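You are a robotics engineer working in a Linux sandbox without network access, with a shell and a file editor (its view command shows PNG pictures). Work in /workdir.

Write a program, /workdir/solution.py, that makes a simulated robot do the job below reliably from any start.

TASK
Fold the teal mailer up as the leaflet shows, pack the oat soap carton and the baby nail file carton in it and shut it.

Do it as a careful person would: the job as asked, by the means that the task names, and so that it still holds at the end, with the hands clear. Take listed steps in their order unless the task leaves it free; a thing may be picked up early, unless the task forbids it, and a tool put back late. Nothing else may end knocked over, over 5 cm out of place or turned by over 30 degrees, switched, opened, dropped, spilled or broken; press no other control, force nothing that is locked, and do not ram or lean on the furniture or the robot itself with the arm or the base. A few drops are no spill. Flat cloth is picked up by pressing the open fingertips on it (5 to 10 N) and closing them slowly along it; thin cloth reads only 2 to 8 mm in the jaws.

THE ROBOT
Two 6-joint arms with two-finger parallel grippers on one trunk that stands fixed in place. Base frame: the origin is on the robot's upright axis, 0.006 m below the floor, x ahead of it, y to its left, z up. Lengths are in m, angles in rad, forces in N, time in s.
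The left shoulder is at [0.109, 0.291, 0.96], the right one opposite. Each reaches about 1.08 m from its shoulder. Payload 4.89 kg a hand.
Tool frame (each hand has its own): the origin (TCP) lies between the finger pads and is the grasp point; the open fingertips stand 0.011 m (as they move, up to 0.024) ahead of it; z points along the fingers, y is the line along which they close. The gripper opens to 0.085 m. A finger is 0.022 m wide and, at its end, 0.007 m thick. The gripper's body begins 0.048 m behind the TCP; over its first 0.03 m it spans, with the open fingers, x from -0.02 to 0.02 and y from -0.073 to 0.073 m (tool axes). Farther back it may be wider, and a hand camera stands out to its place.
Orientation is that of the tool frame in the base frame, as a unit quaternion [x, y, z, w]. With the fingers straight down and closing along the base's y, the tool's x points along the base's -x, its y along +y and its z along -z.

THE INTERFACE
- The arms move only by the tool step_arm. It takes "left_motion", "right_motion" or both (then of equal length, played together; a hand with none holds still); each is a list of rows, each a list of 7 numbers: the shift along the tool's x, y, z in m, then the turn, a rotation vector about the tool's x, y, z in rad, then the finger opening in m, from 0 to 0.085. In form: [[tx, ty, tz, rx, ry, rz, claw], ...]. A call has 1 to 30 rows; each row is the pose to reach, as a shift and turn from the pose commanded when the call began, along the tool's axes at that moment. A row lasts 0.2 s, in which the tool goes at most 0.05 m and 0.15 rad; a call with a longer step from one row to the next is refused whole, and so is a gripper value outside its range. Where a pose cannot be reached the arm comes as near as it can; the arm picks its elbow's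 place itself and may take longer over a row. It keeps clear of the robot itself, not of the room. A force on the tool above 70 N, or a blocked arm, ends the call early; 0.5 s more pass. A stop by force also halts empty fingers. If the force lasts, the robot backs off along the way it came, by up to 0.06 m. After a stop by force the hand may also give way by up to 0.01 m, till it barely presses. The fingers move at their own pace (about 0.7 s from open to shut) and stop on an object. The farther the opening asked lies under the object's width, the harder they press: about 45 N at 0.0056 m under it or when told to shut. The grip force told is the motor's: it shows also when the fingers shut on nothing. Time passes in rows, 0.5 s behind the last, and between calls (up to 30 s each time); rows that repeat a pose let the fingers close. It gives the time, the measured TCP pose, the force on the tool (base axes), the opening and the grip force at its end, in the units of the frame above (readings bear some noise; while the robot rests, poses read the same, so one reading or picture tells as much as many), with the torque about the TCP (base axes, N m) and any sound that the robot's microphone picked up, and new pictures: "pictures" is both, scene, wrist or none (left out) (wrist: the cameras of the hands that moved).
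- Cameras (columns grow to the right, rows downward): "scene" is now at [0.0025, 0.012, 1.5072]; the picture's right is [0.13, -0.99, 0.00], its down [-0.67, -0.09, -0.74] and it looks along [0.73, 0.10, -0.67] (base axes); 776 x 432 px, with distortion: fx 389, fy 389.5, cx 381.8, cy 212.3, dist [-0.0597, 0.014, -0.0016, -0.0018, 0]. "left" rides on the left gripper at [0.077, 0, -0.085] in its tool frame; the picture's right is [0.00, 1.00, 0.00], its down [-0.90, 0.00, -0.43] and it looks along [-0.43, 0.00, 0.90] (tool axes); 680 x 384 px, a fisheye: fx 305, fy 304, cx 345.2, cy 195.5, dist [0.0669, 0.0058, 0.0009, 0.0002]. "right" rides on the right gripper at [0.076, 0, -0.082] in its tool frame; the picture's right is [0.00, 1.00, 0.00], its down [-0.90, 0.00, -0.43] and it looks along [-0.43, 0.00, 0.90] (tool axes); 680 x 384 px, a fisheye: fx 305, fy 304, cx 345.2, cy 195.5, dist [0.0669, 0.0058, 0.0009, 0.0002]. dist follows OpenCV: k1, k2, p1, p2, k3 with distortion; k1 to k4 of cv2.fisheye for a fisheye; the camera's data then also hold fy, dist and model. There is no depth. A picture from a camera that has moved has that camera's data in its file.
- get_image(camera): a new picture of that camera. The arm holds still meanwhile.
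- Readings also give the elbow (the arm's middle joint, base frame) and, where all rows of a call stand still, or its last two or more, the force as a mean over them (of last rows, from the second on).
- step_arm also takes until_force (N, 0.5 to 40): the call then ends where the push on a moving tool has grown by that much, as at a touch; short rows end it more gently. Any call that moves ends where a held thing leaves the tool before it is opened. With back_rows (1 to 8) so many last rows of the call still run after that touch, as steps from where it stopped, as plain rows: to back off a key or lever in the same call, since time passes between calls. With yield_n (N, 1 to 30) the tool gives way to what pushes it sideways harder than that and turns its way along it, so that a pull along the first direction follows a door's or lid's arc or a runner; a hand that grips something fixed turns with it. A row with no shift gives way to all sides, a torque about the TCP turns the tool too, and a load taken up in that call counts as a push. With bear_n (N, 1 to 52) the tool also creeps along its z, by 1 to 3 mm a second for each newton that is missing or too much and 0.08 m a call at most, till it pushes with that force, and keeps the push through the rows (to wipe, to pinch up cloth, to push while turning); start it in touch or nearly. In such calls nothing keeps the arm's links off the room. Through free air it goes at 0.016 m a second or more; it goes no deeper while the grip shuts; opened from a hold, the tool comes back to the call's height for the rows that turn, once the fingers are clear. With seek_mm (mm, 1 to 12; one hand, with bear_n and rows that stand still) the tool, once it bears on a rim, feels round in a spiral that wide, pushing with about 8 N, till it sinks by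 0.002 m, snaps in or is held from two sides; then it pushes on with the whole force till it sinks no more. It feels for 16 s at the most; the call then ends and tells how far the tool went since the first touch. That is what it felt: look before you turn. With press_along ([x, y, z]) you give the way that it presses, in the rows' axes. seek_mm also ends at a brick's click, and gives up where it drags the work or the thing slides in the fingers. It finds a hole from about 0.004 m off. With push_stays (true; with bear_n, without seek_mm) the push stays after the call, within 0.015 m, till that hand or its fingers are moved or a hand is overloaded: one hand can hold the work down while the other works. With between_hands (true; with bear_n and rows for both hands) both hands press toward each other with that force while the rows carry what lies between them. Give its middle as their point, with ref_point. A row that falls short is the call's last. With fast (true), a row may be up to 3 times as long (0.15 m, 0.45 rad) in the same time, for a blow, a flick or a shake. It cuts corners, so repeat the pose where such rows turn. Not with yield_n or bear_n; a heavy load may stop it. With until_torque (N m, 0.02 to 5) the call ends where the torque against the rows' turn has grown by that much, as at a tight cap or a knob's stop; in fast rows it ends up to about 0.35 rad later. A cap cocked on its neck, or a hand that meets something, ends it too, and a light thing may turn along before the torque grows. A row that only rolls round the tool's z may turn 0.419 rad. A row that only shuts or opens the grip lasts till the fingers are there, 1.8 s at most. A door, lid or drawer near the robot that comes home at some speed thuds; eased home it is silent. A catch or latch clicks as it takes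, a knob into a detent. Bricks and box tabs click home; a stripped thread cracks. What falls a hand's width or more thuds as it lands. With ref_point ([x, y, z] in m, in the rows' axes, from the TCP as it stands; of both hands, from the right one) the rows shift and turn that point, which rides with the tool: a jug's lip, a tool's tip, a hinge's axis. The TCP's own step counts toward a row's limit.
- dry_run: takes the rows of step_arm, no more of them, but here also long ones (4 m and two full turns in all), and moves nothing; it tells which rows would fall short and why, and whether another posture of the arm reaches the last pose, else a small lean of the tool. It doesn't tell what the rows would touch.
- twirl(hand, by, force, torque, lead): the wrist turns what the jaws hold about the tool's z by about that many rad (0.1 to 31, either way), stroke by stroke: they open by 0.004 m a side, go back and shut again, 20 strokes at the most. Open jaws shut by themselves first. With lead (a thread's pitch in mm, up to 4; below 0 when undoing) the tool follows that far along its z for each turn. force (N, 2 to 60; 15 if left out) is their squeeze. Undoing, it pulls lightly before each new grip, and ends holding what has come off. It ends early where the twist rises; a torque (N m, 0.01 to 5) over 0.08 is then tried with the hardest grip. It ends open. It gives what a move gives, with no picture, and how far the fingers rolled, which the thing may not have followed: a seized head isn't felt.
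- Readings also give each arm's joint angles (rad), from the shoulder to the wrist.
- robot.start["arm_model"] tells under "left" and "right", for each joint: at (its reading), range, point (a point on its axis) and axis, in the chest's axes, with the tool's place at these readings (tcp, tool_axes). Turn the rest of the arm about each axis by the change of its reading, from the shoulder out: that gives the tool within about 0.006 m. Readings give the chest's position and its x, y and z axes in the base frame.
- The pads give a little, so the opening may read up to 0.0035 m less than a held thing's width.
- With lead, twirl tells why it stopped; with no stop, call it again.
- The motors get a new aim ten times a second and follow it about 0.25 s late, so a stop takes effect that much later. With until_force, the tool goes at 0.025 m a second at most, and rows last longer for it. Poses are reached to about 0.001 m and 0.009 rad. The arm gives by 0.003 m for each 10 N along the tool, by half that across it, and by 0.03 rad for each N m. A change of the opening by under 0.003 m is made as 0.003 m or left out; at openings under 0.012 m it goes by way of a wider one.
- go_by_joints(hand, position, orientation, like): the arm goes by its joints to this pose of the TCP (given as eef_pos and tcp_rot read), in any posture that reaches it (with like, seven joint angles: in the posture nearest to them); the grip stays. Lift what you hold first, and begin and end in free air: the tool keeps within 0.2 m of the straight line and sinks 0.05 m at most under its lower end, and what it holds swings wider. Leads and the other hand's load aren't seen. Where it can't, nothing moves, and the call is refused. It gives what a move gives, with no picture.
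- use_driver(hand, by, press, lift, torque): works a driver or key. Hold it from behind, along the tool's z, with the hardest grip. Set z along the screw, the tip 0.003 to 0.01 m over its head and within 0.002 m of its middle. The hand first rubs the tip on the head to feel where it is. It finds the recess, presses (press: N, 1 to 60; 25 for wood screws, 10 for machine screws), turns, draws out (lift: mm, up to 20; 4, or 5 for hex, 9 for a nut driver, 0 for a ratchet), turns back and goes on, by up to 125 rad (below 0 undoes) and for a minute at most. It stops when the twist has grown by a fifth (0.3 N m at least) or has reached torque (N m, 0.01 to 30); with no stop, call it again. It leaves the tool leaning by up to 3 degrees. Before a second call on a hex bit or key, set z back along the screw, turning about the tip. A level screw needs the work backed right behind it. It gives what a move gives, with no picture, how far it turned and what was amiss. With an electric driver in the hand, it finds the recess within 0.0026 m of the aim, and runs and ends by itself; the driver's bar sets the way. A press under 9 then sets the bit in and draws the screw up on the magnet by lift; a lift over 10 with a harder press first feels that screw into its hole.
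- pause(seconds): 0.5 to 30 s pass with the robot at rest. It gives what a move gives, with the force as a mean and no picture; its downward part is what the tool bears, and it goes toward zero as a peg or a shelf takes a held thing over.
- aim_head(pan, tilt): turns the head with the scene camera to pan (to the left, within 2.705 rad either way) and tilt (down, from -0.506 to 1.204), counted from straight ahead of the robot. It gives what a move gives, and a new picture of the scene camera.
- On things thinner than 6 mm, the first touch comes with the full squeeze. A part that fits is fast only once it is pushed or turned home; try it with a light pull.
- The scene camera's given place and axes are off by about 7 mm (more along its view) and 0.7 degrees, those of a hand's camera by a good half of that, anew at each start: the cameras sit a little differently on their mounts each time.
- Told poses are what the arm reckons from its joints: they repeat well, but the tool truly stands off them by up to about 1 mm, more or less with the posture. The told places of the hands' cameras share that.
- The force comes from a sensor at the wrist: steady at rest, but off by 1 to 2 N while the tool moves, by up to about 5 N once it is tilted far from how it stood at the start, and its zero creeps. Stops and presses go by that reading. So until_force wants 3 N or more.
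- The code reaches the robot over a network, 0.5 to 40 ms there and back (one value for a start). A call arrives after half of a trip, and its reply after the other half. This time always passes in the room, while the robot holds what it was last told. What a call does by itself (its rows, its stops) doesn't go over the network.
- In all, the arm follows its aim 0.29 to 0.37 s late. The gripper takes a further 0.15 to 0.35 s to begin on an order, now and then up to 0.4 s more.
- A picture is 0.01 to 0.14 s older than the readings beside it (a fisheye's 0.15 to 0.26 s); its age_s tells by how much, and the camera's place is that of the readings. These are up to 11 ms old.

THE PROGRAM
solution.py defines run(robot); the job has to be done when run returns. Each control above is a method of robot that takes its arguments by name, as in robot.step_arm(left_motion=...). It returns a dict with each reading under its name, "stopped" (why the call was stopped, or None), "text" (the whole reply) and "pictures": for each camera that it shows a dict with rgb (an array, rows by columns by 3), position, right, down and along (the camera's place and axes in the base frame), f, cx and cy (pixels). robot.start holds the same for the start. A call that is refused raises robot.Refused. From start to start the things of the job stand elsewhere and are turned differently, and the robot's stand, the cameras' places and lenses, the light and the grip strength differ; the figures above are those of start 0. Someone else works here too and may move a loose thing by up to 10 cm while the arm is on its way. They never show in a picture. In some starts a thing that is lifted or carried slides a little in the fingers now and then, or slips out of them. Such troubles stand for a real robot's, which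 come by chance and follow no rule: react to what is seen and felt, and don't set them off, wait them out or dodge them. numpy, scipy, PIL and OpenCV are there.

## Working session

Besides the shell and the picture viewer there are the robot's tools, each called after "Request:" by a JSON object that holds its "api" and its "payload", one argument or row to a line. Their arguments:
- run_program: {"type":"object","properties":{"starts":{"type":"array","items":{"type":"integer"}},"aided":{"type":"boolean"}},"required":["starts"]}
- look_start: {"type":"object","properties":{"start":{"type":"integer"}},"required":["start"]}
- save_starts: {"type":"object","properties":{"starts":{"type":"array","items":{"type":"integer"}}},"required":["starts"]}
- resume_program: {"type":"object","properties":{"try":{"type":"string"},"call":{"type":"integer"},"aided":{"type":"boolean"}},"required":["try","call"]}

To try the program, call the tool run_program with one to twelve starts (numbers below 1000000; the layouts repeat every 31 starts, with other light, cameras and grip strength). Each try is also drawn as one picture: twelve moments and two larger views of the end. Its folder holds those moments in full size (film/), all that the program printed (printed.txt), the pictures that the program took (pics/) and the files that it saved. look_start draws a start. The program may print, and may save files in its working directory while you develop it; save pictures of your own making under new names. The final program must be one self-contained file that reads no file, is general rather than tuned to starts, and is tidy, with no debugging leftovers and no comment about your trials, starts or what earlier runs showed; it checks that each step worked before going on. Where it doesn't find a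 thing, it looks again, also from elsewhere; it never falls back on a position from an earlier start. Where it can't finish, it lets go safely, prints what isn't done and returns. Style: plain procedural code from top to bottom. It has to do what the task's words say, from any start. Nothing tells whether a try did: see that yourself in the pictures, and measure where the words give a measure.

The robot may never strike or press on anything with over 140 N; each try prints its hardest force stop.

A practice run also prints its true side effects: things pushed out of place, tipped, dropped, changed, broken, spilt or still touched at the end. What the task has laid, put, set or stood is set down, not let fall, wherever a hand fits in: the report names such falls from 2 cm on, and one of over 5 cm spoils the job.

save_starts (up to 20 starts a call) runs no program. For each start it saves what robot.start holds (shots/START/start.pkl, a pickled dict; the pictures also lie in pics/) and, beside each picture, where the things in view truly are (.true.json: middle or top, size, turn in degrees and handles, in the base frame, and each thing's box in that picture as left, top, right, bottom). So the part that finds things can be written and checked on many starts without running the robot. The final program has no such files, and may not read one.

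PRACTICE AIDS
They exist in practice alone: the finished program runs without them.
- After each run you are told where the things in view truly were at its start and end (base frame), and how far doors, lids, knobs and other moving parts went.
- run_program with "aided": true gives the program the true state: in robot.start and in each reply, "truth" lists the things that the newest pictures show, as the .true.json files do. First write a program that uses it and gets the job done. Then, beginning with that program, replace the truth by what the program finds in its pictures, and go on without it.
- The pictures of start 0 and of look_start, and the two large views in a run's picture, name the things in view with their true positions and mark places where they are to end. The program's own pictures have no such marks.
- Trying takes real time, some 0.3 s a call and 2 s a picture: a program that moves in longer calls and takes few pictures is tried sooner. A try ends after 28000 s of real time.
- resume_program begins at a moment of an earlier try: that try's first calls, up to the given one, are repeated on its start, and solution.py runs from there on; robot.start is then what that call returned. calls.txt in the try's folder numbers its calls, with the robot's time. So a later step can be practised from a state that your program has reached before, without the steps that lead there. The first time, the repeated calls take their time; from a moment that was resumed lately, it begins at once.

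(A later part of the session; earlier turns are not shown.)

```bash
cd /workdir && cat src/50_place.py src/70_pack.py src/35_cartons.py
```

```text
# ---------------------------------------------------------------- laying the blank ready

def begin(robot):
    arm.robot, arm.now, arm.model = robot, robot.start, robot.start['arm_model']
    arm.aim = {hand: measured(hand) for hand in (LEFT, RIGHT)}
    known.clear()
    known.update(dict.fromkeys(HINGES, 0.), wide=93.3, deep=56.5, high=63., locked=[], packed=[])


def survey():
    """With the arms out of the way, finds the blank, the table's near edge and the tray."""
    height = max(arm.robot.start[f'{hand}_eef_pos'][2] for hand in (LEFT, RIGHT)) * 1000
    travel({hand: [(np.array([450, -s * 560, height]), turn('z', -90) * DOWN, 84)] for s, hand in HAND.items()})
    pan, tilt = arm.now['head pan, tilt']
    for more_pan, more_tilt in ((0, 0), (-.3, .1), (.3, .1), (-.7, 0), (.7, 0), (0, -.2)):
        if more_pan or more_tilt:
            arm.robot.aim_head(pan=pan + more_pan, tilt=min(1.2, tilt + more_tilt))
        view, = take_views('scene')
        if find_blank(view):
            known['edge'] = find_table_edge(view)
            known['tray'] = find_tray(view, known['edge']) if known['edge'] else None
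            if known['tray'] is not None:
                return view
    raise Trouble('the flat mailer, the table edge and the tray were not all found')


def tray_clearance(outline, state):
    return -max(cv2.pointPolygonTest(known['tray'], point[:2].tolist(), True) for point in to_room(outline, state))


def from_edge(point):
    """How far in from the table's near edge a point of the room lies."""
    return (point[:2] - known['edge'][0]) @ known['edge'][1]


def along_edge(sideways, inward, skew=0):
    """A place for the mailer: so far to the left of where it is, so far in from the table's edge, and square to it."""
    way, here = known['edge'][1], np.array([known['x'], known['y']])
    x, y = here + way * (inward - from_edge(here)) + sideways * np.array([-way[1], way[0]])
    return dict(x=x, y=y, z=known['z'], yaw=np.degrees(np.arctan2(way[1], way[0])) - 90 + skew)


def best_place(outline, work, inwards):
    """The nearest place, clear of the tray, where the hands reach these (hand, point, tool) of the work to come."""
    places = []
    for sideways in range(-220, 201, 10):
        for inward in inwards:
            for skew in (-8, -4, 0, 4, 8):
                place = along_edge(sideways, inward, skew)
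                spare = min(spare_reach(hand, pose(point, tool, state=place)) for hand, point, tool in work)
                places.append((min(spare, 90) - abs(sideways) / 10 - abs(skew) + inward / 5, place))
    for _, place in sorted(places, key=lambda entry: -entry[0]):
        if tray_clearance(outline, place) > 15:
            return place
    raise Trouble('there is no room for the mailer beside the tray')


def places_between(*stops):
    places = []
    for a, b in zip(stops, stops[1:]):
        count = int(max(np.hypot(b['x'] - a['x'], b['y'] - a['y']) / 12, abs(b['yaw'] - a['yaw']) / 4))
        places += [{key: a[key] + (b[key] - a[key]) * share for key in ('x', 'y', 'z', 'yaw')}
                   for share in np.linspace(0, 1, count + 2)[1:]]
    return places


def measure_blank(scene, views):
    """Fits the blank's place and size, and how the cameras sit, to all these views. Tells whether they agree."""
    search(views[:2], dict(x=8, y=8, z=8, yaw=2))
    spreads = dict(x=30, y=30, z=30, yaw=5)
    for camera in (LEFT, RIGHT, 'scene'):
        spreads.update(zip(mount_keys(camera), (8, 8, 20, .8, .8, .8) if camera == 'scene' else (4, 4, 6, .5, .5, .5)))
    refine(views + [scene], spreads, (20, 14, 9, 5))
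    if refine(views + [scene], dict(spreads, **dict.fromkeys(('wide', 'deep', 'high'), len(views) / 4)), (5, 3, 3)) < .7:
        return False
    known['edge'] = find_table_edge(scene) or known['edge']
    tray = find_tray(scene, known['edge'])
    known['tray'] = known['tray'] if tray is None else tray
    return covers([scene])


def in_corner(stance, clear, z, place=known, gap=44):
    """A pad, so far clear of the card, in the inside corner between a side wall and an ear at this end."""
    s, end, heading, lean = stance
    point = [s * (known['wide'] + 50 + 11 * sind(heading) + clear), end * (known['deep'] + 2 + 11 * cosd(heading) + clear), z]
    return pose(point, turn('z', s * end * heading) * turn('y', s * lean) * DOWN, gap, (0, -s * gap / 2, 0), place)


def over_corner(stance):
    return in_corner((*stance[:3], stance[3] + 14), 12, 125, gap=84)


def corner_cost(stance):
    s, _, heading, lean = stance
    spare = min(spare_reach(HAND[s], target) for target in (in_corner(stance, 12, 0), over_corner(stance)))
    tcp, tool, gap = in_corner(stance, 12, 0)
    inward = from_edge(tcp + tool.apply([0, -s * gap / 2, finger_end(gap)]))
    return 10 * max(0, 15 - spare) + 3 * max(0, 25 - inward) + lean + heading / 6


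def slide_blank(scene):
    """Cages the blank between two fingers, set in opposite inside corners of it, and slides it to its best place."""
    w, d, h = known['wide'], known['deep'], known['high']
    outline = [[*point, 0] for panel in pattern(known).values() for point in panel[3]]
    outline += [[w + 2 * h + 30, y, 0] for y in (-25, 0, 25)]
    work = [(LEFT, [-w, 2 * d + h + 10, 30], turn('y', -8) * DOWN), (LEFT, [-45, 18, 100], DOWN), (RIGHT, [w, 0, 100], DOWN)]
    cages = [{hand: min(((s, s * end, heading, lean) for heading in (0, 45, 90) for lean in range(8, 45, 4)), key=corner_cost)
              for s, hand in HAND.items()} for end in (-1, 1)]
    cage = min(cages, key=lambda cage: sum(map(corner_cost, cage.values()))).items()
    travel({hand: [over_corner(stance)] for hand, stance in cage})
    if not measure_blank(scene, take_views(LEFT, RIGHT)):
        return None
    goal = best_place(outline, work, [d + 38])
    ways = [places_between(known, goal)]
    for sideways in (0, 40, 80, 120):
        stop = along_edge(sideways, d + 45)
        ways.append(places_between(known, dict(stop, yaw=known['yaw']), dict(stop, yaw=goal['yaw']), goal))
    way = max(ways, key=lambda way: min(12, *(tray_clearance(outline, place) for place in way[len(way) // 8:])))
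    travel({hand: [in_corner(stance, 12, 20)] for hand, stance in cage})
    table = {}
    for hand, stance in cage:
        touch_down(hand, in_corner(stance, 12, -20))
        table[hand] = where(hand, (0, -SIDE[hand] * 22, 0))[2] - .9
    travel({hand: [in_corner(stance, 0, table[hand], place) for place in [known, *way, goal, goal]]
            + [in_corner(stance, 8, z, goal) for z in (table[hand] + 3, 120)] for hand, stance in cage})
    return goal


def lay_blank_ready():
    """Brings the blank to where both arms reach it, with its front wall standing out over the table's edge."""
    scene = survey()
    for _ in range(4):
        goal = slide_blank(scene)
        scene = survey()
        if not goal or np.hypot(goal['x'] - known['x'], goal['y'] - known['y']) > 25:
            continue
        views = []
        for (x, y, z), heading, lean in (
                ((130, -20, 190), 0, 8), ((170, 30, 160), 90, 12), ((170, -40, 110), 45, 15), ((200, -80, 180), 15, 30)):
            travel({hand: [pose([s * x, y, z], turn('y', s * lean) * turn('z', s * heading) * DOWN, 84)]
                    for s, hand in HAND.items()})
            views += take_views(LEFT, RIGHT)
        if (measure_blank(scene, views) and abs(goal['yaw'] - known['yaw']) < 5
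                and abs(from_edge(to_room([0, 0, 0])) - known['deep'] - 38) < 9):
            return
    raise Trouble('the blank did not slide to where it can be folded')


# ---------------------------------------------------------------- packing the cartons

def foot_of(carton):
    return to_mailer([carton[key] for key in 'xyz'])


def laid_at(carton, point):
    """The same carton with its foot on a point of the mailer's frame and its length along Y."""
    return dict(carton, yaw=known['yaw'], **dict(zip('xyz', to_room(point))))


def berth(name, carton, s):
    """The carton's place on this side of the floor: a finger's thickness from the other one, well behind the tuck flap."""
    return np.array([s * (54 + carton['wide'] / 2 - USUAL_SIZE[name]['wide']),
                     min(12, known['deep'] - 4 - carton['long'] / 2), CARD])


def on_carton(carton, lean, gap, back=0):
    """The fingers either side of the carton, or so far short of it; near a side wall they lean away from that."""
    x, y, _ = foot_of(carton)
    roll = -np.sign(x) * np.clip(1.1 * (abs(x) + carton['wide'] / 2 - 48), 0, 25) * (abs(x) < 85 and abs(y) < 55)
    point = [0, 8 * sind(lean), carton.get('grasp height', 3) + 11 * sind(lean) + carton['wide'] / 2 * sind(abs(roll))]
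    return *pose(point, turn('y', roll) * turn('x', lean) * DOWN, carton['wide'], (0, 0, back), carton)[:2], gap


def lies_packed(carton):
    """Whether the carton is inside, clear of where the lid's wings and tuck flap go."""
    x, y, _ = to_mailer(np.c_[carton_corners(carton), [0] * 4]).T
    return abs(x).max() < known['wide'] - 15 and 6 - known['deep'] < y.min() and y.max() < known['deep']


def toward_shoulder(hand, point):
    """The heading with which a hand at this point has its camera toward its shoulder."""
    x, y, _ = to_mailer(shoulder(hand)) - point
    return np.degrees(np.arctan2(x, -y))


def look_inside(hand):
    tool = lean_for_reach(hand, [0, 20, 125], DOWN, 'y') * DOWN
    travel({hand: [shifted(hand, UP * max(0, 110 - where(hand)[2])), pose([0, 20, 10], tool, 84, (0, 0, 115))]})
    return take_views(hand)[0]


def look_for(name):
    """Looks for a carton on the tray, between the tray and the mailer, in the mailer, and last from the head."""
    tray = to_mailer([*known['tray'].mean(0), known['z']])
    for point, back in ((tray, 170), (np.array([210, 40, 0]), 170), (tray + [50, 50, 0], 260)):
        tool = turn('z', toward_shoulder(RIGHT, point)) * turn('x', 25) * DOWN
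        travel({RIGHT: [pose(point, tool, 84, (0, 0, back))]})
        carton = find_carton(*take_views(RIGHT), name)
        if carton and foot_of(carton)[0] > known['wide']:
            return carton
    withdraw(RIGHT)
    carton = find_carton(look_inside(LEFT), name)
    withdraw(LEFT)
    travel({RIGHT: [rest_pose(RIGHT, 430)]})
    carton = carton or find_carton(*take_views('scene'), name)
    if not carton:
        raise Trouble(f'the {name} was not found')
    return carton


def lid_clearance(hand, target):
    rims = np.concatenate([np.linspace(a, b, 5) @ axes.T[:2] + origin for axes, origin, outline in folded(known)
                           for a, b in zip(outline, np.roll(outline, 1, 0))])
    balls = arm_balls(hand, target)[:34]
    return (np.linalg.norm(rims[rims[:, 2] > known['z'] + 75, None] - balls[:, :3], axis=2) - balls[:, 3]).min()


def both_ways(carton):
    """The carton as seen from either of its ends, as far as a wrist can turn that way."""
    headings = (carton['yaw'] - known['yaw'] + np.array([0, 180])) % 360 - 180
    return [dict(carton, yaw=known['yaw'] + heading) for heading in headings if abs(heading) < 125]


def awkwardness(hand, targets):
    """Grows as the arm comes near the lid at these targets; infinite if it would meet the lid or fall short."""
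    if min(spare_reach(hand, target) for target in targets) < 8:
        return np.inf
    tight = max(0, -min(lid_clearance(hand, target) for target in targets))
    return 2 * tight if tight < 20 else np.inf


def choose_grasp(carton, goal):
    """The hand, the carton turned to its better end, and the lean with which to carry it to the goal; or None."""
    def cost(grasp):
        hand, turned, lean = grasp
        if spare_reach(hand, on_carton(laid_at(turned, goal + 75 * UP), lean, 70)) < 8:
            return np.inf
        targets = [on_carton(dict(turned, z=turned['z'] + up), lean, 70) for up in (0, 35)]
        return lean + abs(turned['yaw'] - known['yaw']) / 6 + 15 * (hand == LEFT) + awkwardness(hand, targets)

    best = min(product((RIGHT, LEFT), both_ways(carton), range(0, 37, 6)), key=cost)
    return best if cost(best) < np.inf else None


def draw_nearer(name, carton):
    """Slides a carton that is too far off to be grasped along the tray, with shut fingers that lean over its far side."""
    def stroke(turned, lean, roll):
        return [pose([np.sign(roll) * (drawn - carton['wide'] / 2 - 14), 8 * sind(lean), carton['high'] + z],
                     turn('y', roll) * turn('x', lean) * DOWN, state=turned)
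                for drawn, z in ((50, 70), (-8, 12), (-11, -10), (min(105, 3.5 * abs(roll)), -5))]

    def cost(stance):
        return stance[1] / 4 + abs(stance[2]) + awkwardness(RIGHT, stroke(*stance))

    best = min(product(both_ways(carton), (0, 10, 20), range(-46, 47, 4)), key=cost)
    if cost(best) == np.inf:
        raise Trouble(f'the {name} is out of reach')
    travel({RIGHT: stroke(*best)[:2]})
    move(RIGHT, *stroke(*best)[2:], until_force=6)
    travel({RIGHT: [shifted(RIGHT, 50 * UP)]})
    known['tray drawn'] = True


def push_tray_back():
    """The light tray comes part of the way with a carton that is drawn along it; spread fingers push it back."""
    for _ in range(2):
        travel({RIGHT: [rest_pose(RIGHT, 430)]})
        tray = find_tray(*take_views('scene'), known['edge'])
        if tray is None or not 18 < np.linalg.norm((tray - known['tray']).mean(0)) < 220:
            return
        here, home = (to_mailer([*corners.mean(0), known['z'] + 4]) for corners in (tray, known['tray']))
        way = unit(home - here)
        rim = min(r for r in range(140) if cv2.pointPolygonTest(tray, to_room(here - r * way)[:2].tolist(), False) < 0)
        start, tool = here - (rim + 30) * way, pointing(-UP, -way)
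        travel({RIGHT: [pose(start + z * UP, tool, 50) for z in (90, 25)]})
        move(RIGHT, pose(start, tool, 50), pose(home - (rim + 8) * way, tool, 50), until_force=6)
        travel({RIGHT: [shifted(RIGHT, 12 * UP - 8 * way), shifted(RIGHT, 90 * UP - 20 * way)]})


def reach_round(hand, name, carton, lean):
    """Brings the open fingers down either side of the carton, looking on the way. Gives the carton as last seen."""
    for back, tolerance in ((130, 60), (55, 12)):
        travel({hand: [on_carton(carton, lean, carton['wide'] + 22, back)]})
        view, = take_views(hand)
        seen = (back > 100 and find_carton(view, name)) or see_again(view, name, carton, dict(x=4, y=4, yaw=6, wide=4))
        if not seen or np.linalg.norm(foot_of(seen) - foot_of(carton)) > tolerance:
            return None
        carton = {**carton, **seen, 'yaw': carton['yaw'] + (seen['yaw'] - carton['yaw'] + 90) % 180 - 90}
    if move(hand, on_carton(carton, lean, carton['wide'] + 22), until_force=5, wait=2):
        return None
    slide = slid_by(hand, name, carton)
    return carton if slide is not None and np.hypot(*slide[:2]) < 8 else None


def grip_lightly(hand, carton, lean):
    """Jaws sent well under a carton's width crush it, so each stroke ends just a hair tighter. Gives the opening."""
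    gap = carton['wide'] + 3.5
    while gap > carton['wide'] - 3:
        move(hand, *[on_carton(carton, lean, gap + 7)] * 2, on_carton(carton, lean, gap), wait=3)
        squeeze = arm.now[f'{hand}_finger_force']
        if squeeze > 1.8:
            return gap
        gap -= .15 if squeeze > .5 else .35
    return None


def slid_by(hand, name, carton):
    """How far the held carton is from where it should be, or None if it has left the fingers."""
    seen = see_again(*take_views(hand), name, carton, dict(x=4, y=4, z=4))
    return foot_of(seen) - foot_of(carton) if seen and seen['z'] > carton['z'] - carton['high'] else None


def carry_in(hand, name, carton, lean, gap, s):
    """Carries the carton low over the table, lifts it over the wall and sets it down. Tells whether it got there."""
    goal, over = berth(name, carton, s), known['high'] + 12
    stops = [dict(carton, z=carton['z'] + 33), laid_at(carton, [200, 0, 36])] if abs(foot_of(carton)[0]) > 85 else []
    if stops:
        if move(hand, *[on_carton(stop, lean, gap) for stop in stops], step=25, wait=2, carrying=True):
            return False
        track([HAND[-SIDE[hand]], 'scene'])
        slide = slid_by(hand, name, stops[-1])
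        if slide is None and arm.now[f'{hand}_finger_force'] < .7:
            return False
        y = 0 if slide is None else -np.clip(slide[1], -12, 12)
        goal[1] += y
        stops = [laid_at(carton, point) for point in ([145, 0, over], [goal[0], y, over], [goal[0], y, over - 20])]
        if move(hand, *[on_carton(stop, lean, gap) for stop in stops], step=25, carrying=True):
            return False
    stops = [laid_at(carton, goal + z * UP) for z in (3, -1.5)]
    move(hand, *[on_carton(stop, min(lean, 30), gap) for stop in stops], until_force=4, carrying=True)
    if where(hand)[2] < 30:
        return True
    stops = [laid_at(carton, point) for point in ([*goal[:2], over], [180, 0, over], [180, 0, 0])]
    move(hand, *[on_carton(stop, lean, gap) for stop in stops], step=15, carrying=True)
    return False


def pack_carton(name, s):
    for attempt in range(8):
        # A carton that has been drawn or dropped may lie against the tray's rim, so the fingers then stay above that.
        carton = {**look_for(name), 'grasp height': 10 if attempt % 4 else 3}
        if lies_packed(carton):
            return
        grasp = choose_grasp(carton, berth(name, carton, s))
        if not grasp:
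            draw_nearer(name, carton)
            continue
        hand, carton, lean = grasp
        if hand == LEFT:
            travel({RIGHT: [rest_pose(RIGHT, 430)]})
        carton = reach_round(hand, name, carton, lean)
        gap = carton and grip_lightly(hand, carton, lean)
        arrived = gap and carry_in(hand, name, carton, lean, gap, s)
        if carton:
            tcp, tool, gap = shifted(hand, 0 * UP, carton['wide'] + 9)
            travel({hand: [(tcp, tool, gap)] * 3 + [(tcp + tool.apply(-30 * UP), tool, gap)]})
        carton = arrived and find_carton(look_inside(hand), name)
        withdraw(hand)
        if carton and lies_packed(carton):
            return
    raise Trouble(f'the {name} could not be packed')


def pack_cartons():
    """Packs the carton that is easier to reach first, on the side of the floor that is farther from the tray."""
    far = {name: np.linalg.norm(foot_of(look_for(name)) - to_mailer(shoulder(RIGHT))) for name in (SOAP, FILES)}
    for name, s in zip(sorted(far, key=far.get), (-1, 1)):
        known['packed'].append(s)
        pack_carton(name, s)
    if known.get('tray drawn'):
        push_tray_back()
    withdraw(LEFT, RIGHT)


# ---------------------------------------------------------------- finding the cartons in pictures

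def carton_tint(view, name):
    """How strongly each pixel shows this carton's colour: yellow for the soap, pink for the nail files."""
    red, green, blue = np.moveaxis(np.log(cv2.GaussianBlur(np.float32(view['rgb']), (0, 0), .8) + 30), -1, 0)
    return np.maximum(green - blue - abs(red - green) if name == SOAP else red + 1.5 * blue - 2.5 * green, -.3)


def carton_corners(carton):
    return cv2.boxPoints(((carton['x'], carton['y']), (carton['wide'], carton['long']), carton['yaw']))


def rim_contrast(view, tint, carton):
    """Spots all round the carton's outline as the camera would see it, the pixels just inside, and the tint's drop there."""
    eye, corners, top = camera_pose(view)[0], carton_corners(carton), carton['z'] + carton['high']
    feet = eye[:2] + (corners - eye[:2]) * (eye[2] - top) / (eye[2] - carton['z'])
    hull = cv2.convexHull(np.float32(np.r_[corners, feet]))[:, 0]
    sides = np.roll(hull, -1, 0) - hull
    lengths = np.r_[0, np.cumsum(np.linalg.norm(sides, axis=1))]
    share, side = np.modf(np.interp(np.arange(.005, 1, .01) * lengths[-1], lengths, range(len(lengths))))
    sides = sides[side.astype(int)]
    spots = np.c_[hull[side.astype(int)] + share[:, None] * sides, top + 0 * share]
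    out = unit(np.c_[sides[:, 1], -sides[:, 0], 0 * share]) * 1.5 * np.linalg.norm(spots.mean(0) - eye) / view['f']
    inside, outside = project(view, np.array([spots - out, spots + out]))
    return spots, inside, sample(tint, inside) - sample(tint, outside)


def fit_carton(view, tint, carton, steps, glare=255):
    """Fits the named measures to the tint's edges. Gives the contrast that most of the outline has, glare aside."""
    usual = dict(carton)

    def oddness(guess):
        return sum((guess[key] / usual[key] - 1) ** 2 for key in ('wide', 'long'))

    climb(lambda guess: np.arcsinh(rim_contrast(view, tint, guess)[2] / .05).mean() - oddness(guess), carton, steps, 5)
    spots, inside, contrast = rim_contrast(view, tint, carton)
    eye = camera_pose(view)[0]
    seen = unhidden(view['arms'], eye, unit(spots - eye), np.linalg.norm(spots - eye, axis=1))
    seen &= sample(view['rgb'].min(2), inside) <= glare
    return np.percentile(contrast[seen], 25) if seen.mean() > .25 and oddness(carton) < .05 else 0


def see_again(view, name, carton, steps):
    """A carton that should be about here, fitted anew, or None. Glare may take the colour out of its top."""
    seen = dict(carton)
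    return seen if fit_carton(view, carton_tint(view, name), seen, steps, 180) > .02 else None


def find_carton(view, name):
    """The carton's place, turn and size, from the patch of its colour that has its shape; None if there is none."""
    eye, axes = camera_pose(view)
    tint, size, guesses = carton_tint(view, name), USUAL_SIZE[name], []
    foot = known['z'] + CARD
    ground = cv2.convexHull(np.float32([*known['tray'], [known['x'], known['y']]]))
    for level in np.arange(-.15, .8, .03):
        patches = np.uint8(cv2.GaussianBlur(tint, (0, 0), 1) > level)
        for contour in cv2.findContours(patches, cv2.RETR_LIST, cv2.CHAIN_APPROX_SIMPLE)[0]:
            if cv2.contourArea(contour, True) > -60:
                continue
            ways = camera_rays(view, contour) @ axes
            outline = np.float32(eye[:2] + ways[:, :2] / ways[:, 2:] * (foot + .75 * size['high'] - eye[2]))
            (x, y), (a, b), yaw = cv2.minAreaRect(outline)
            if (ways[:, 2].max() < 0 and .5 < cv2.contourArea(outline) / size['wide'] / size['long'] < 2
                    and max(a, b) < 130 and cv2.pointPolygonTest(ground, (x, y), True) > -160):
                guesses += [dict(size, x=x, y=y, z=foot, yaw=yaw + more) for more in (0, 90)]
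    guesses.sort(key=lambda guess: -rim_contrast(view, tint, guess)[2].mean())
    fits = [fit_carton(view, tint, guess, dict(x=4, y=4, yaw=6, wide=4, long=4)) for guess in guesses[:4]]
    return guesses[np.argmax(fits)] if fits and max(fits) > .02 else None
```

```bash
cd /workdir && cat src/60_fold.py; cat full.py; cat res.sh; cat dev/wrap.py; cat lg.py; ls runs | tail -30
```

```text
# ---------------------------------------------------------------- folding the walls

def hold_floor(hand):
    """Holds the floor down from this hand's side, clear of the other side's wall."""
    s = SIDE[hand]
    hold_down(hand, [s * 40, 0, 0], turn('y', s * 17) * pointing(-UP, [s, 0, 0]), 30, 38)


def pad_under(s, hinge, a, r, lean, gap=44):
    """The outer pad's end under a flap on this side, which stands at the angle a, r from a point on its hinge."""
    point = np.add(hinge, [r * cosd(a) + 1.5 * sind(a), 0, 1.5 + r * sind(a) - 1.5 * cosd(a)]) * [s, 1, 1]
    return pose(point, turn('y', s * lean) * DOWN, gap, (0, -s * gap / 2, 0))


def set_flap_ajar(s, hinge, length, name):
    """Lifts a flat flap by the pad's friction on its cut edge until its crease keeps it ajar."""
    hand = HAND[s]
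    for push in (11, 11, 14, 17, None):
        if known[name] > 9:
            return
        if not push:
            raise Trouble(f'the {name} flap could not be lifted')
        tcp, tool, gap = pad_under(s, hinge, 0, length + 8, 8)
        travel({hand: [(tcp + z * UP, tool, gap) for z in (40, 9)]})
        idle, r = force(hand), length - 3.5
        touch_down(hand, (tcp - 10 * UP, tool, gap))
        pivot = hinge + (where(hand, (0, -s * gap / 2, 0)) - 1.5) * UP
        for angles in ((0,), (0,), (0, .7, 1.4, 2.2, 3, 4.5, 6.5, 9), (12, 15, 18, 21), (25, 29, 33), (39, 45, 52)):
            move(hand, *[pad_under(s, pivot, a, r - a / 25, 8 + a / 4) for a in angles], step=42 if any(angles) else 3)
            felt = (force(hand) - idle) @ [s * cosd(angles[-1]), 0, sind(angles[-1])]
            r -= np.clip((push - felt) / 3, -3, 3.5)
            if not any(angles):
                pivot[2] += np.clip(((force(hand) - idle)[2] - 3) / 3.3, -1.2, 1.2)
            elif felt < 2:
                break
        move(hand, *[arm.aim[hand]] * 10, pad_under(s, pivot, angles[-1], length + 15, 20))
        travel({hand: [pad_under(s, pivot, 35, length + 45, 30)]})
        known[name] = 18 if felt >= 2 else 1
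        track([hand, 'scene'], name)


def get_under_flap(s, hinge, length):
    travel({HAND[s]: [pad_under(s, hinge, 30, length + 40, 45), pad_under(s, hinge, 3, length + 15, 45)]})
    move(HAND[s], pad_under(s, hinge, 4, length - 14, 45), step=12)


def fold_back_wall():
    """Swings the lid, and the back wall with it, over by the left wing, so far that the wall's crease stays."""
    w, d, h = known['wide'], known['deep'], known['high']
    wing, along = 53, 52

    def carry(wall, lid, gap=0, depth=22):
        spot = [11.6 - w - depth * cosd(wing), along, depth * sind(wing)]
        point = [0, d, 1.5] + turn('x', wall).apply([0, h, 0]) + turn('x', lid).apply(spot)
        return pose(point, turn('x', lid) * turn('y', wing - 90) * DOWN, gap)

    # The blank turns away from the hand that lifts the wing unless it is held in line with that hand's push.
    hinge, holder = [w - 11.6, d + h + 66.5, 0], turn('z', 35) * turn('x', 30) * DOWN
    y = next((y for y in range(170, 0, -10) if spare_reach(RIGHT, pose([45, y, 110], holder)) > 20), 0)
    hold_down(RIGHT, [45, y, 0], holder, 60, 45)
    track([LEFT, 'scene'])
    set_flap_ajar(-1, hinge, 54.8, 'left wing')
    lift_off(RIGHT)
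    hold_down(RIGHT, [45, -30, 0], holder, 60, 45, (45, 18))
    track([LEFT, 'scene'])
    hinge[1] = d + h + along
    get_under_flap(-1, hinge, 54.8)
    move(LEFT, *[pad_under(-1, hinge, a, r, 45) for a, r in ((20, 39), (35, 35), (45, 22))],
         *[pad_under(-1, hinge, wing, 22, 90 - wing, gap) for gap in (44, 36, 28, 20, 12)], carry(0, 0), step=12, wait=4)
    if not 1 < measured(LEFT)[2] < 6:
        raise Trouble('the left wing could not be pinched')
    # Bending both creases at once would pry the jaws apart, so first the wall's is broken and then the lid's.
    stages = (0, 0), (95, 90), (45, 0), (136, 63), (80, 50)
    for start, end, wait in zip(stages, stages[1:], (5, 0, 20, 0)):
        move(LEFT, *[carry(*angles) for angles in np.linspace(start, end, 14)], wait=wait)
    travel({LEFT: [*[carry(80, 50, 50, depth) for depth in (26, 26, 85)], rest_pose(LEFT)]})
    withdraw(RIGHT)
    known.update({'back': 66, 'lid': -30, 'left wing': 27})
    track(CAMERAS, 'back', 'lid', 'left wing')
    if known['back'] < 50:
        raise Trouble('the back crease did not stay folded')


def fold_front_wall():
    """Pushes the front wall up and over, from under the table's edge, while the left hand holds the floor."""
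    d, h = known['deep'], known['high']

    def under(a, r):
        point = [65, -d - r * cosd(a) - 1.5 * sind(a), 1.5 + r * sind(a) - 1.5 * cosd(a)]
        return pose(point, turn('x', 45) * DOWN, 0, (-11, 0, 0))

    travel({RIGHT: [under(35, h + 70), under(-8, h + 30), under(-14, h - 4)]})
    move(RIGHT, under(0, h - 6), under(12, h - 10), *[under(a, h - 15) for a in np.linspace(24, 134, 16)], wait=20)
    travel({RIGHT: [under(a, h - 13) for a in range(120, 50, -15)] + [under(50, h + 50), rest_pose(RIGHT)]})
    known['front'] = 74
    track(CAMERAS, 'front')


def fold_ear(s, wall):
    """Bends an ear of the front or back wall far inward, so that it springs back to about square."""
    hand, end, tool = HAND[s], 1 if wall == 'back' else -1, turn('y', s * 45) * DOWN
    w, d, raised = known['wide'], known['deep'], turn('x', end * known[wall])

    def against(a, clear=0):
        normal = raised.apply([s * sind(a), 0, -cosd(a)])
        point = [s * (w - 3.3), end * d, 1.5] + raised.apply([s * 40 * cosd(a), end * 32, 40 * sind(a)])
        spot = np.clip(3 * tool.inv().apply(normal), -1, 1) * [-11, -7, 0]
        return pose(point + (1.5 + clear) * normal, tool, 0, spot)

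    tcp, *rest = against(0, 10)
    travel({hand: [(tcp + turn('z', known['yaw']).apply(by), *rest) for by in ([s * 40, 0, 60], [s * 40, 0, 10], [0, 0, 0])]})
    move(hand, *[against(a) for a in np.linspace(0, 145, 16)], wait=20)
    travel({hand: [against(a) for a in np.linspace(145, 70, 6)] + [pose([s * (w + 70), 0, 75], tool, 60)]})
    known[f'{hand} {wall} ear'] = 82
    track(CAMERAS, wall, f'{hand} {wall} ear')


def fold_until(hinge, least, fold, *arguments):
    for _ in range(3):
        fold(*arguments)
        if known[hinge] > least:
            return
    raise Trouble(f'the {hinge} crease did not stay folded')


def fold_walls_and_ears():
    fold_back_wall()
    hold_down(LEFT, [-45, 18, 0], DOWN, 40, 38)
    track([RIGHT, 'scene'])
    fold_until('front', 45, fold_front_wall)
    for wall in ('front', 'back'):
        fold_until(f'right {wall} ear', 60, fold_ear, 1, wall)
    withdraw(LEFT, RIGHT)
    hold_floor(RIGHT)
    track([LEFT, 'scene'])
    for wall in ('front', 'back'):
        fold_until(f'left {wall} ear', 60, fold_ear, -1, wall)


def raise_side(s):
    """Creases the outer side wall by standing it up together with the flap that hangs on it."""
    hand, w, h = HAND[s], known['wide'], known['high']
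    set_flap_ajar(s, [w + h + 3.7, 0, 0], h + 1.5, f'{hand} inner')
    get_under_flap(s, [w + h + 3.7, 0, 0], h + 1.5)
    stages = np.linspace((6, h + 52, 45), (92, h + 40, 10), 12)
    move(hand, *[pad_under(s, [w, 0, 0], *stage) for stage in stages], wait=12)
    travel({hand: [pad_under(s, [w, 0, 0], *stage) for stage in (
        (75, h + 44, 15), (55, h + 48, 25), (55, h + 105, 25), (40, h + 110, 25))]})
    known.update({f'{hand} outer': 36, f'{hand} inner': 20})
    track([hand, 'scene'], f'{hand} outer', f'{hand} inner')


def square_walls(push):
    """Presses on the right ears and draws them together, which stands the front and back wall upright."""
    tool, x, h = pointing(-UP, [1, 0, 0]), known['wide'] + 2.2, known['high']
    tool = lean_for_reach(RIGHT, [x, 0, h + 30], tool, 'y') * tool

    def ridge(gap):
        return np.sqrt((h + 3) ** 2 - (52 - gap / 2) ** 2)

    lift_off(RIGHT)
    travel({RIGHT: [shifted(RIGHT, 45 * UP), pose([x, 0, h + 30], tool, 84), pose([x, 0, h + 13], tool, 84)]})
    idle = force(RIGHT)
    touch_down(RIGHT, pose([x, 0, h - 12], tool, 84))
    y, z = 0, where(RIGHT)[2] - push / 3.3 - ridge(84)
    for gap in range(78, 29, -6):
        move(RIGHT, shifted(RIGHT, 0 * UP, gap), pose([x, y, z + ridge(gap)], tool, gap), wait=2)
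        felt = force(RIGHT) - idle
        y, z = y + np.clip(felt[1] / 8, -1, 1), z + np.clip((felt[2] - push) / 5, -1.5, 1.5)


def on_inner(outer, inner, r):
    """The spot (|X|, Z) on an inner wall, r from its hinge; the outer and the inner wall stand at these angles to the table."""
    length = known['high'] + 6.5
    return np.array([known['wide'] + length * cosd(outer) + r * cosd(inner) + 1.5 * sind(inner),
                     1.5 + length * sind(outer) + r * sind(inner) - 1.5 * cosd(inner)])


def upper_pad(s, spot, lean, gap):
    return pose([s * spot[0], ROLL_AT, spot[1]], turn('y', s * lean) * DOWN, gap, (0, s * gap / 2, 0))


def roll_inner_wall(s, stages):
    """One finger rolls the inner wall over the ears while the other backs the outer wall. Tells if it went freely."""
    hand, idle = HAND[s], force(HAND[s])[2]
    for inner, r, below in stages:
        spot = on_inner(90, inner, r)
        across = spot - [known['wide'] + 2.7, known['high'] - below]
        move(hand, upper_pad(s, spot, np.degrees(np.arctan2(across[1], -across[0])), np.hypot(*across)), step=5, wait=1)
        if force(hand)[2] - idle > 14:
            return False
    return True


def roll_side(s):
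    """Rolls a side until its double wall stands between the pads. The first side needs the walls held upright."""
    hand = HAND[s]
    over = [(135, 46, 7), (150, 44, 13), (165, 42, 20), (180, 40, 21), (190, 39, 22)]
    down = [(200, 39, 23), (210, 38, 25), (220, 38, 27), (230, 38, 29), (240, 38, 30), (250, 38, 30)]
    for attempt in range(3):
        if not known['locked']:
            square_walls(11 + 3 * attempt)
        if not attempt:
            travel({hand: [upper_pad(s, on_inner(8, a, r), 46, 14) for a, r in ((45, 115), (20, 85), (24, 48))]})
            move(hand, *[upper_pad(s, on_inner(a, a + 28, 48), 54, min(60, 1.5 * a)) for a in range(16, 89, 8)], step=15)
        if roll_inner_wall(s, down if attempt else over + down):
            break
        roll_inner_wall(s, down[2::-2] + over[-1:])
    else:
        raise Trouble(f'the {hand} inner wall jammed')
    tool = lean_for_reach(hand, [s * known['wide'], ROLL_AT, 32], DOWN, 'x') * DOWN
    move(hand, pose([s * (known['wide'] - 3.5), ROLL_AT, 32], tool, 9), wait=4)
    move(hand, pose([s * (known['wide'] - 4.3), ROLL_AT, 32], tool, 15), wait=2)


def seat_side(s):
    """The pads keep the tabs over their slots while the palm presses the ridge down. Tells whether they clicked."""
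    hand, x, top = HAND[s], s * (known['wide'] - 3.5), known['high'] - 41

    def astride(depth, gap):
        return pose([x, ROLL_AT + 4, top - depth], turn('x', 38) * DOWN, gap)

    arm.heard, gap = '', 8.5
    move(hand, astride(-6, 15), *[astride(0, 15)] * 2, *[astride(0, gap)] * 4, step=10)
    x = where(hand)[0]
    for depth in range(12, 50, 4):
        push = np.linalg.norm(force(hand))
        if push > 40 and gap < 10:
            # The jaws bind on the wall as it widens. They open to the outside, as the inner pad still guides the tabs.
            x, gap = x + s * 1.5, 12
        stopped = move_hands({hand: [astride(depth + 7 * (push > 62), gap)]}, step=6, wait=3 * int(push > 40))
        if stopped or push > 62 or arm.heard.count('click') > 1:
            break
    move_hands({hand: [astride(0, gap)]}, wait=1)
    return 'click' in arm.heard


def fold_side(s):
    hand = HAND[s]
    fold_until(f'{hand} outer', 18, raise_side, s)
    roll_side(s)
    if not any(seat_side(s) for _ in range(3)):
        raise Trouble(f'the {hand} tabs did not click')
    lift_off(HAND[-s])
    move(hand, *[shifted(hand, 0 * UP, 30)] * 3, shifted(hand, [0, -36, 70], 30))
    withdraw(LEFT, RIGHT)
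    known['locked'] += [f'{hand} {part}' for part in ('outer', 'top', 'inner', 'front ear', 'back ear')]
    known.update(dict.fromkeys(known['locked'], 90), front=88, back=88)
    track(CAMERAS, 'lid', 'left wing')


def fold_sides():
    fold_side(-1)
    hold_floor(LEFT)
    track([RIGHT, 'scene'])
    fold_side(1)


import sys; sys.path.insert(0,'/workdir/dev')
from wrap import *
from main import *
def walls():
    DEBUG[0]="scene"; fold_back_wall()
def home():
    DEBUG[0]='scene'; shut_lid()
STAGES=[('place',lay_blank_ready),('walls',fold_walls_and_ears),('sides',fold_sides),('pack',pack_cartons),('flaps',fold_lid_flaps),('home',home)]
def run(robot):
    play(robot,STAGES)
# res.sh RUN CALL stage [stage..] : dev solution that resumes there
r=$1; c=$2; shift; shift
sed "s/play(robot,STAGES)/play(robot,[s for s in STAGES if s[0] in '$*'],('$r',$c))/" full.py > solution.py
"""dev wrapper: logs every call against the truth, stores views, checkpoints between stages"""
import sys,pickle,re,time,os,traceback; sys.path.insert(0,'/workdir/dev')
import numpy as np, cv2, main as m
from main import arm, known
np.set_printoptions(precision=1,suppress=True,linewidth=200)
def log(*a):
    with open('log.txt','a') as f: print(re.sub(r'\[ +','[',re.sub(' +',' ',' '.join(map(str,a)))),file=f)
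def key(n):
    n=n.replace('teal mailer ','').replace('wall top','top').replace(' wall','').replace('lid wing','wing').replace(' flap','')
    return n
def ab(k): return ''.join(w[0] for w in k.split()) if ' ' in k else k
class Proxy:
    def __init__(s,robot): s.r=robot; s.start=robot.start; s.Refused=robot.Refused; s.n=0; s.T={}; s.seen={}; s.note(robot.start); s.lastM=None
    def note(s,r):
        s.new=[t for t in (r.get('truth') or []) if isinstance(t,dict)]
        s.T.update({t['name']:t for t in s.new})
    def changes(s):
        o=[]
        for t in s.new:
            if 'now' in t and abs(t['now']-s.seen.get(t['name'],0))>=2: s.seen[t['name']]=t['now']; o.append(f"{ab(key(t['name']))}={t['now']:.0f}")
            if t['name']=='teal mailer' and 'x' in known:
                e=np.r_[m.to_mailer(np.array(t['centre'])*1000)-[0,0,1.5],(t['yaw']-known['yaw']+180)%360-180,t['tilt']]
                if s.lastM is None or abs(e-s.lastM).max()>.7: s.lastM=e; o.append(f'M{e}')
            if 'carton' in t['name'] or 'tray' in t['name']:
                e=np.r_[np.array(t['centre'])*1000,t['yaw'],t.get('tilt',0)]; old=s.seen.setdefault(t['name'],e)
                if abs(e-old).max()>2.5 and 'x' in known: s.seen[t['name']]=e; o.append(f"{t['name'].split()[-2]}{np.r_[m.to_mailer(e[:3]),(e[3]-known['yaw']+90)%180-90,e[4]]}")
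        return ' '.join(o)
    def step_arm(s,**k):
        hands=[h for h in ('left','right') if h+'_motion' in k]
        r=s.r.step_arm(**k,**({'pictures':DEBUG[0]} if DEBUG[0] else {})); s.n+=1; s.note(r); arm.now=r
        f=sys._getframe(1)
        while f.f_code.co_name in ('move','move_hands','travel','touch_down'): f=f.f_back
        ex=[re.sub(r'; the commanded.*|approached as far as the arm can','',l)[:170] for l in r['text'].split('\n') if (l.split(':')[0] not in r or l.startswith('stopped') or 'hear' in l or 'out of reach' in l) and 'as much as was asked' not in l and not l.startswith('pic')]
        log(s.n,f"{f.f_code.co_name}:{f.f_lineno}",*[f"{h[0]}{m.where(h)} F{m.force(h)} g{r[h+'_finger_gap']*1000:.1f}/{r[h+'_finger_force']}" for h in hands if 'x' in known],'STOP' if r['stopped'] else '',*ex,s.changes())
        return r
    def get_image(s,camera):
        r=s.r.get_image(camera=camera); s.n+=1; s.note(r); p=r['pictures'][camera]
        pickle.dump(dict(camera=camera,pic=dict(p,rgb=cv2.imencode('.png',p['rgb'])[1]),now={k:v for k,v in arm.now.items() if k!='pictures'},truth=s.new,known=dict(known),model=arm.model),open(f'v{s.n:03d}.pkl','wb'))
        c=s.changes()
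        if c: log(s.n,'see',c)
        return r
    def __getattr__(s,name):
        def f(**k): s.n+=1; log(s.n,name,k if name!='dry_run' else ''); return getattr(s.r,name)(**k)
        return f
DEBUG=[None]; CHEAT=[False]
def play(robot,stages,resume=None):
    px=Proxy(robot); t0=time.time()
    if resume:
        px.n,k,arm.aim,arm.model,st=pickle.load(open(f'/workdir/runs/{resume[0]}/s{resume[1]:03d}.pkl','rb')); known.clear(); known.update({'packed':[],**k}); known.setdefault('locked',[h for h in m.HINGES[4:] if 'wing' not in h]*int(known['right top']>45)); known.update(dict.fromkeys(known['locked'],90)); arm.robot=px; px.start=st; arm.now={**st,**robot.start}
    else: m.begin(px)
    if hasattr(m,'track') and not hasattr(m,'track0'):
        m.track0=m.track
        def track(*a,**k):
            px=arm.robot; px.T={n:t for n,t in px.T.items() if 'now' not in t}; q=m.track0(*a,**k); px.lastM=None; T={key(n):t['now'] for n,t in px.T.items() if 'now' in t}; px.new=[t for t in px.T.values() if t['name']=='teal mailer']
            log(px.n,'TRACK','%.2f'%np.divide(*m.agreement(q,known)[::-1]),px.changes(),*[f"{ab(h)} {known[h]:.0f}/{T.get(h,np.nan):.0f}" for h in m.HINGES if h not in known['locked'] and abs(known[h]-T.get(h,known[h]))>4])
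            if CHEAT[0]:
                known.update({h:T[h] for h in m.HINGES if h in T and known[h]}); t=px.T['teal mailer']; known.update(x=t['centre'][0]*1000,y=t['centre'][1]*1000) if abs(px.lastM[:2]).max()>1.5 else 0
            return q
        m.track=track
        fc,sb=m.find_carton,m.slid_by
        def find(v,n):
            c=fc(v,n); t=arm.robot.T.get(n)
            log('FIND',v['camera'],n[:4],c and m.foot_of(c)[:2],c and 'w%.1f'%c['wide'],c and t and np.r_[c['x']-t['centre'][0]*1000,c['y']-t['centre'][1]*1000,(c['yaw']-t['yaw']+90)%180-90,c['wide']-t['size'][0]*1000,c['long']-t['size'][1]*1000]); return c
        def slid(*a): r=sb(*a); log('SLID',r); return r
        m.find_carton,m.slid_by=find,slid
    for name,f in stages:
        pickle.dump((px.n,dict(known),arm.aim,arm.model,{k:v for k,v in {**px.start,**arm.now}.items() if k!='pictures'}),open(f's{px.n:03d}.pkl','wb'))
        log(f'== {name} @{px.n} t={arm.now["time_s"]:.0f} real={time.time()-t0:.0f}')
        try: f()
        except Exception as e:
            log('FAILED',name,repr(e) if isinstance(e,m.Trouble) else traceback.format_exc()[-900:]); m.take_views('scene','left','right'); return
    pickle.dump((px.n,dict(known),arm.aim,arm.model,{k:v for k,v in {**px.start,**arm.now}.items() if k!='pictures'}),open(f's{px.n:03d}.pkl','wb'))
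    log(f'== END @{px.n} t={arm.now["time_s"]:.0f} real={time.time()-t0:.0f}')
import sys,re,glob
# lg.py RUNGLOB [from-stage] : short log (keeps first and last line of a run of calls from the same source line); -s = stages, tracks and trouble only
short='-s' in sys.argv; A=[a for a in sys.argv[1:] if a!='-s']
for f in sorted((glob.glob(f'/workdir/runs/{A[0]}/log.txt') or glob.glob(f'/workdir/runs/{A[0]}*/log.txt'))):
    L=open(f).read().split('\n'); print('#',f.split('/')[-2])
    if len(A)>1: L=L[next((i for i,l in enumerate(L) if re.match('(== )?'+A[1]+r'\b',l)),len(L)):]
    if len(A)>2: L=L[:next((i for i,l in enumerate(L) if re.match('(== )?'+A[2]+r'\b',l)),len(L))]
    k=[(re.findall(r'^\d+ (\w+:\d+)',l) or [i])[0] for i,l in enumerate(L)]; out=[]
    for i,l in enumerate(L):
        if short:
            if re.match(r'\d+ \w+:\d+|\d+ see',l) and not re.search('of reach|crack|thud|blocked',l) or re.fullmatch(r'\d+ TRACK [\d.]+ M\[[^]]*\] ?',l) or l.startswith('FIND') and 'None' not in l: continue
        elif 0<i<len(L)-1 and k[i-1]==k[i]==k[i+1] and not re.search('STOP|heard',l): continue
        out.append(re.sub(r'(\d)\.(?=[] ])',r'\1',l)[:200])
    print('\n'.join(out[:110]))
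058_start9
059_start17
060_start17
061_start17
062_start22
062_start23
062_start24
062_start25
062_start26
062_start29
063_start23
063_start26
063_start29
063_start54
064_start23
065_start23
066_start23
067_start54
068_start54
069_start23
070_start101
070_start103
070_start106
070_start111
070_start120
070_start121
070_start122
070_start123
070_start124
070_start129
```

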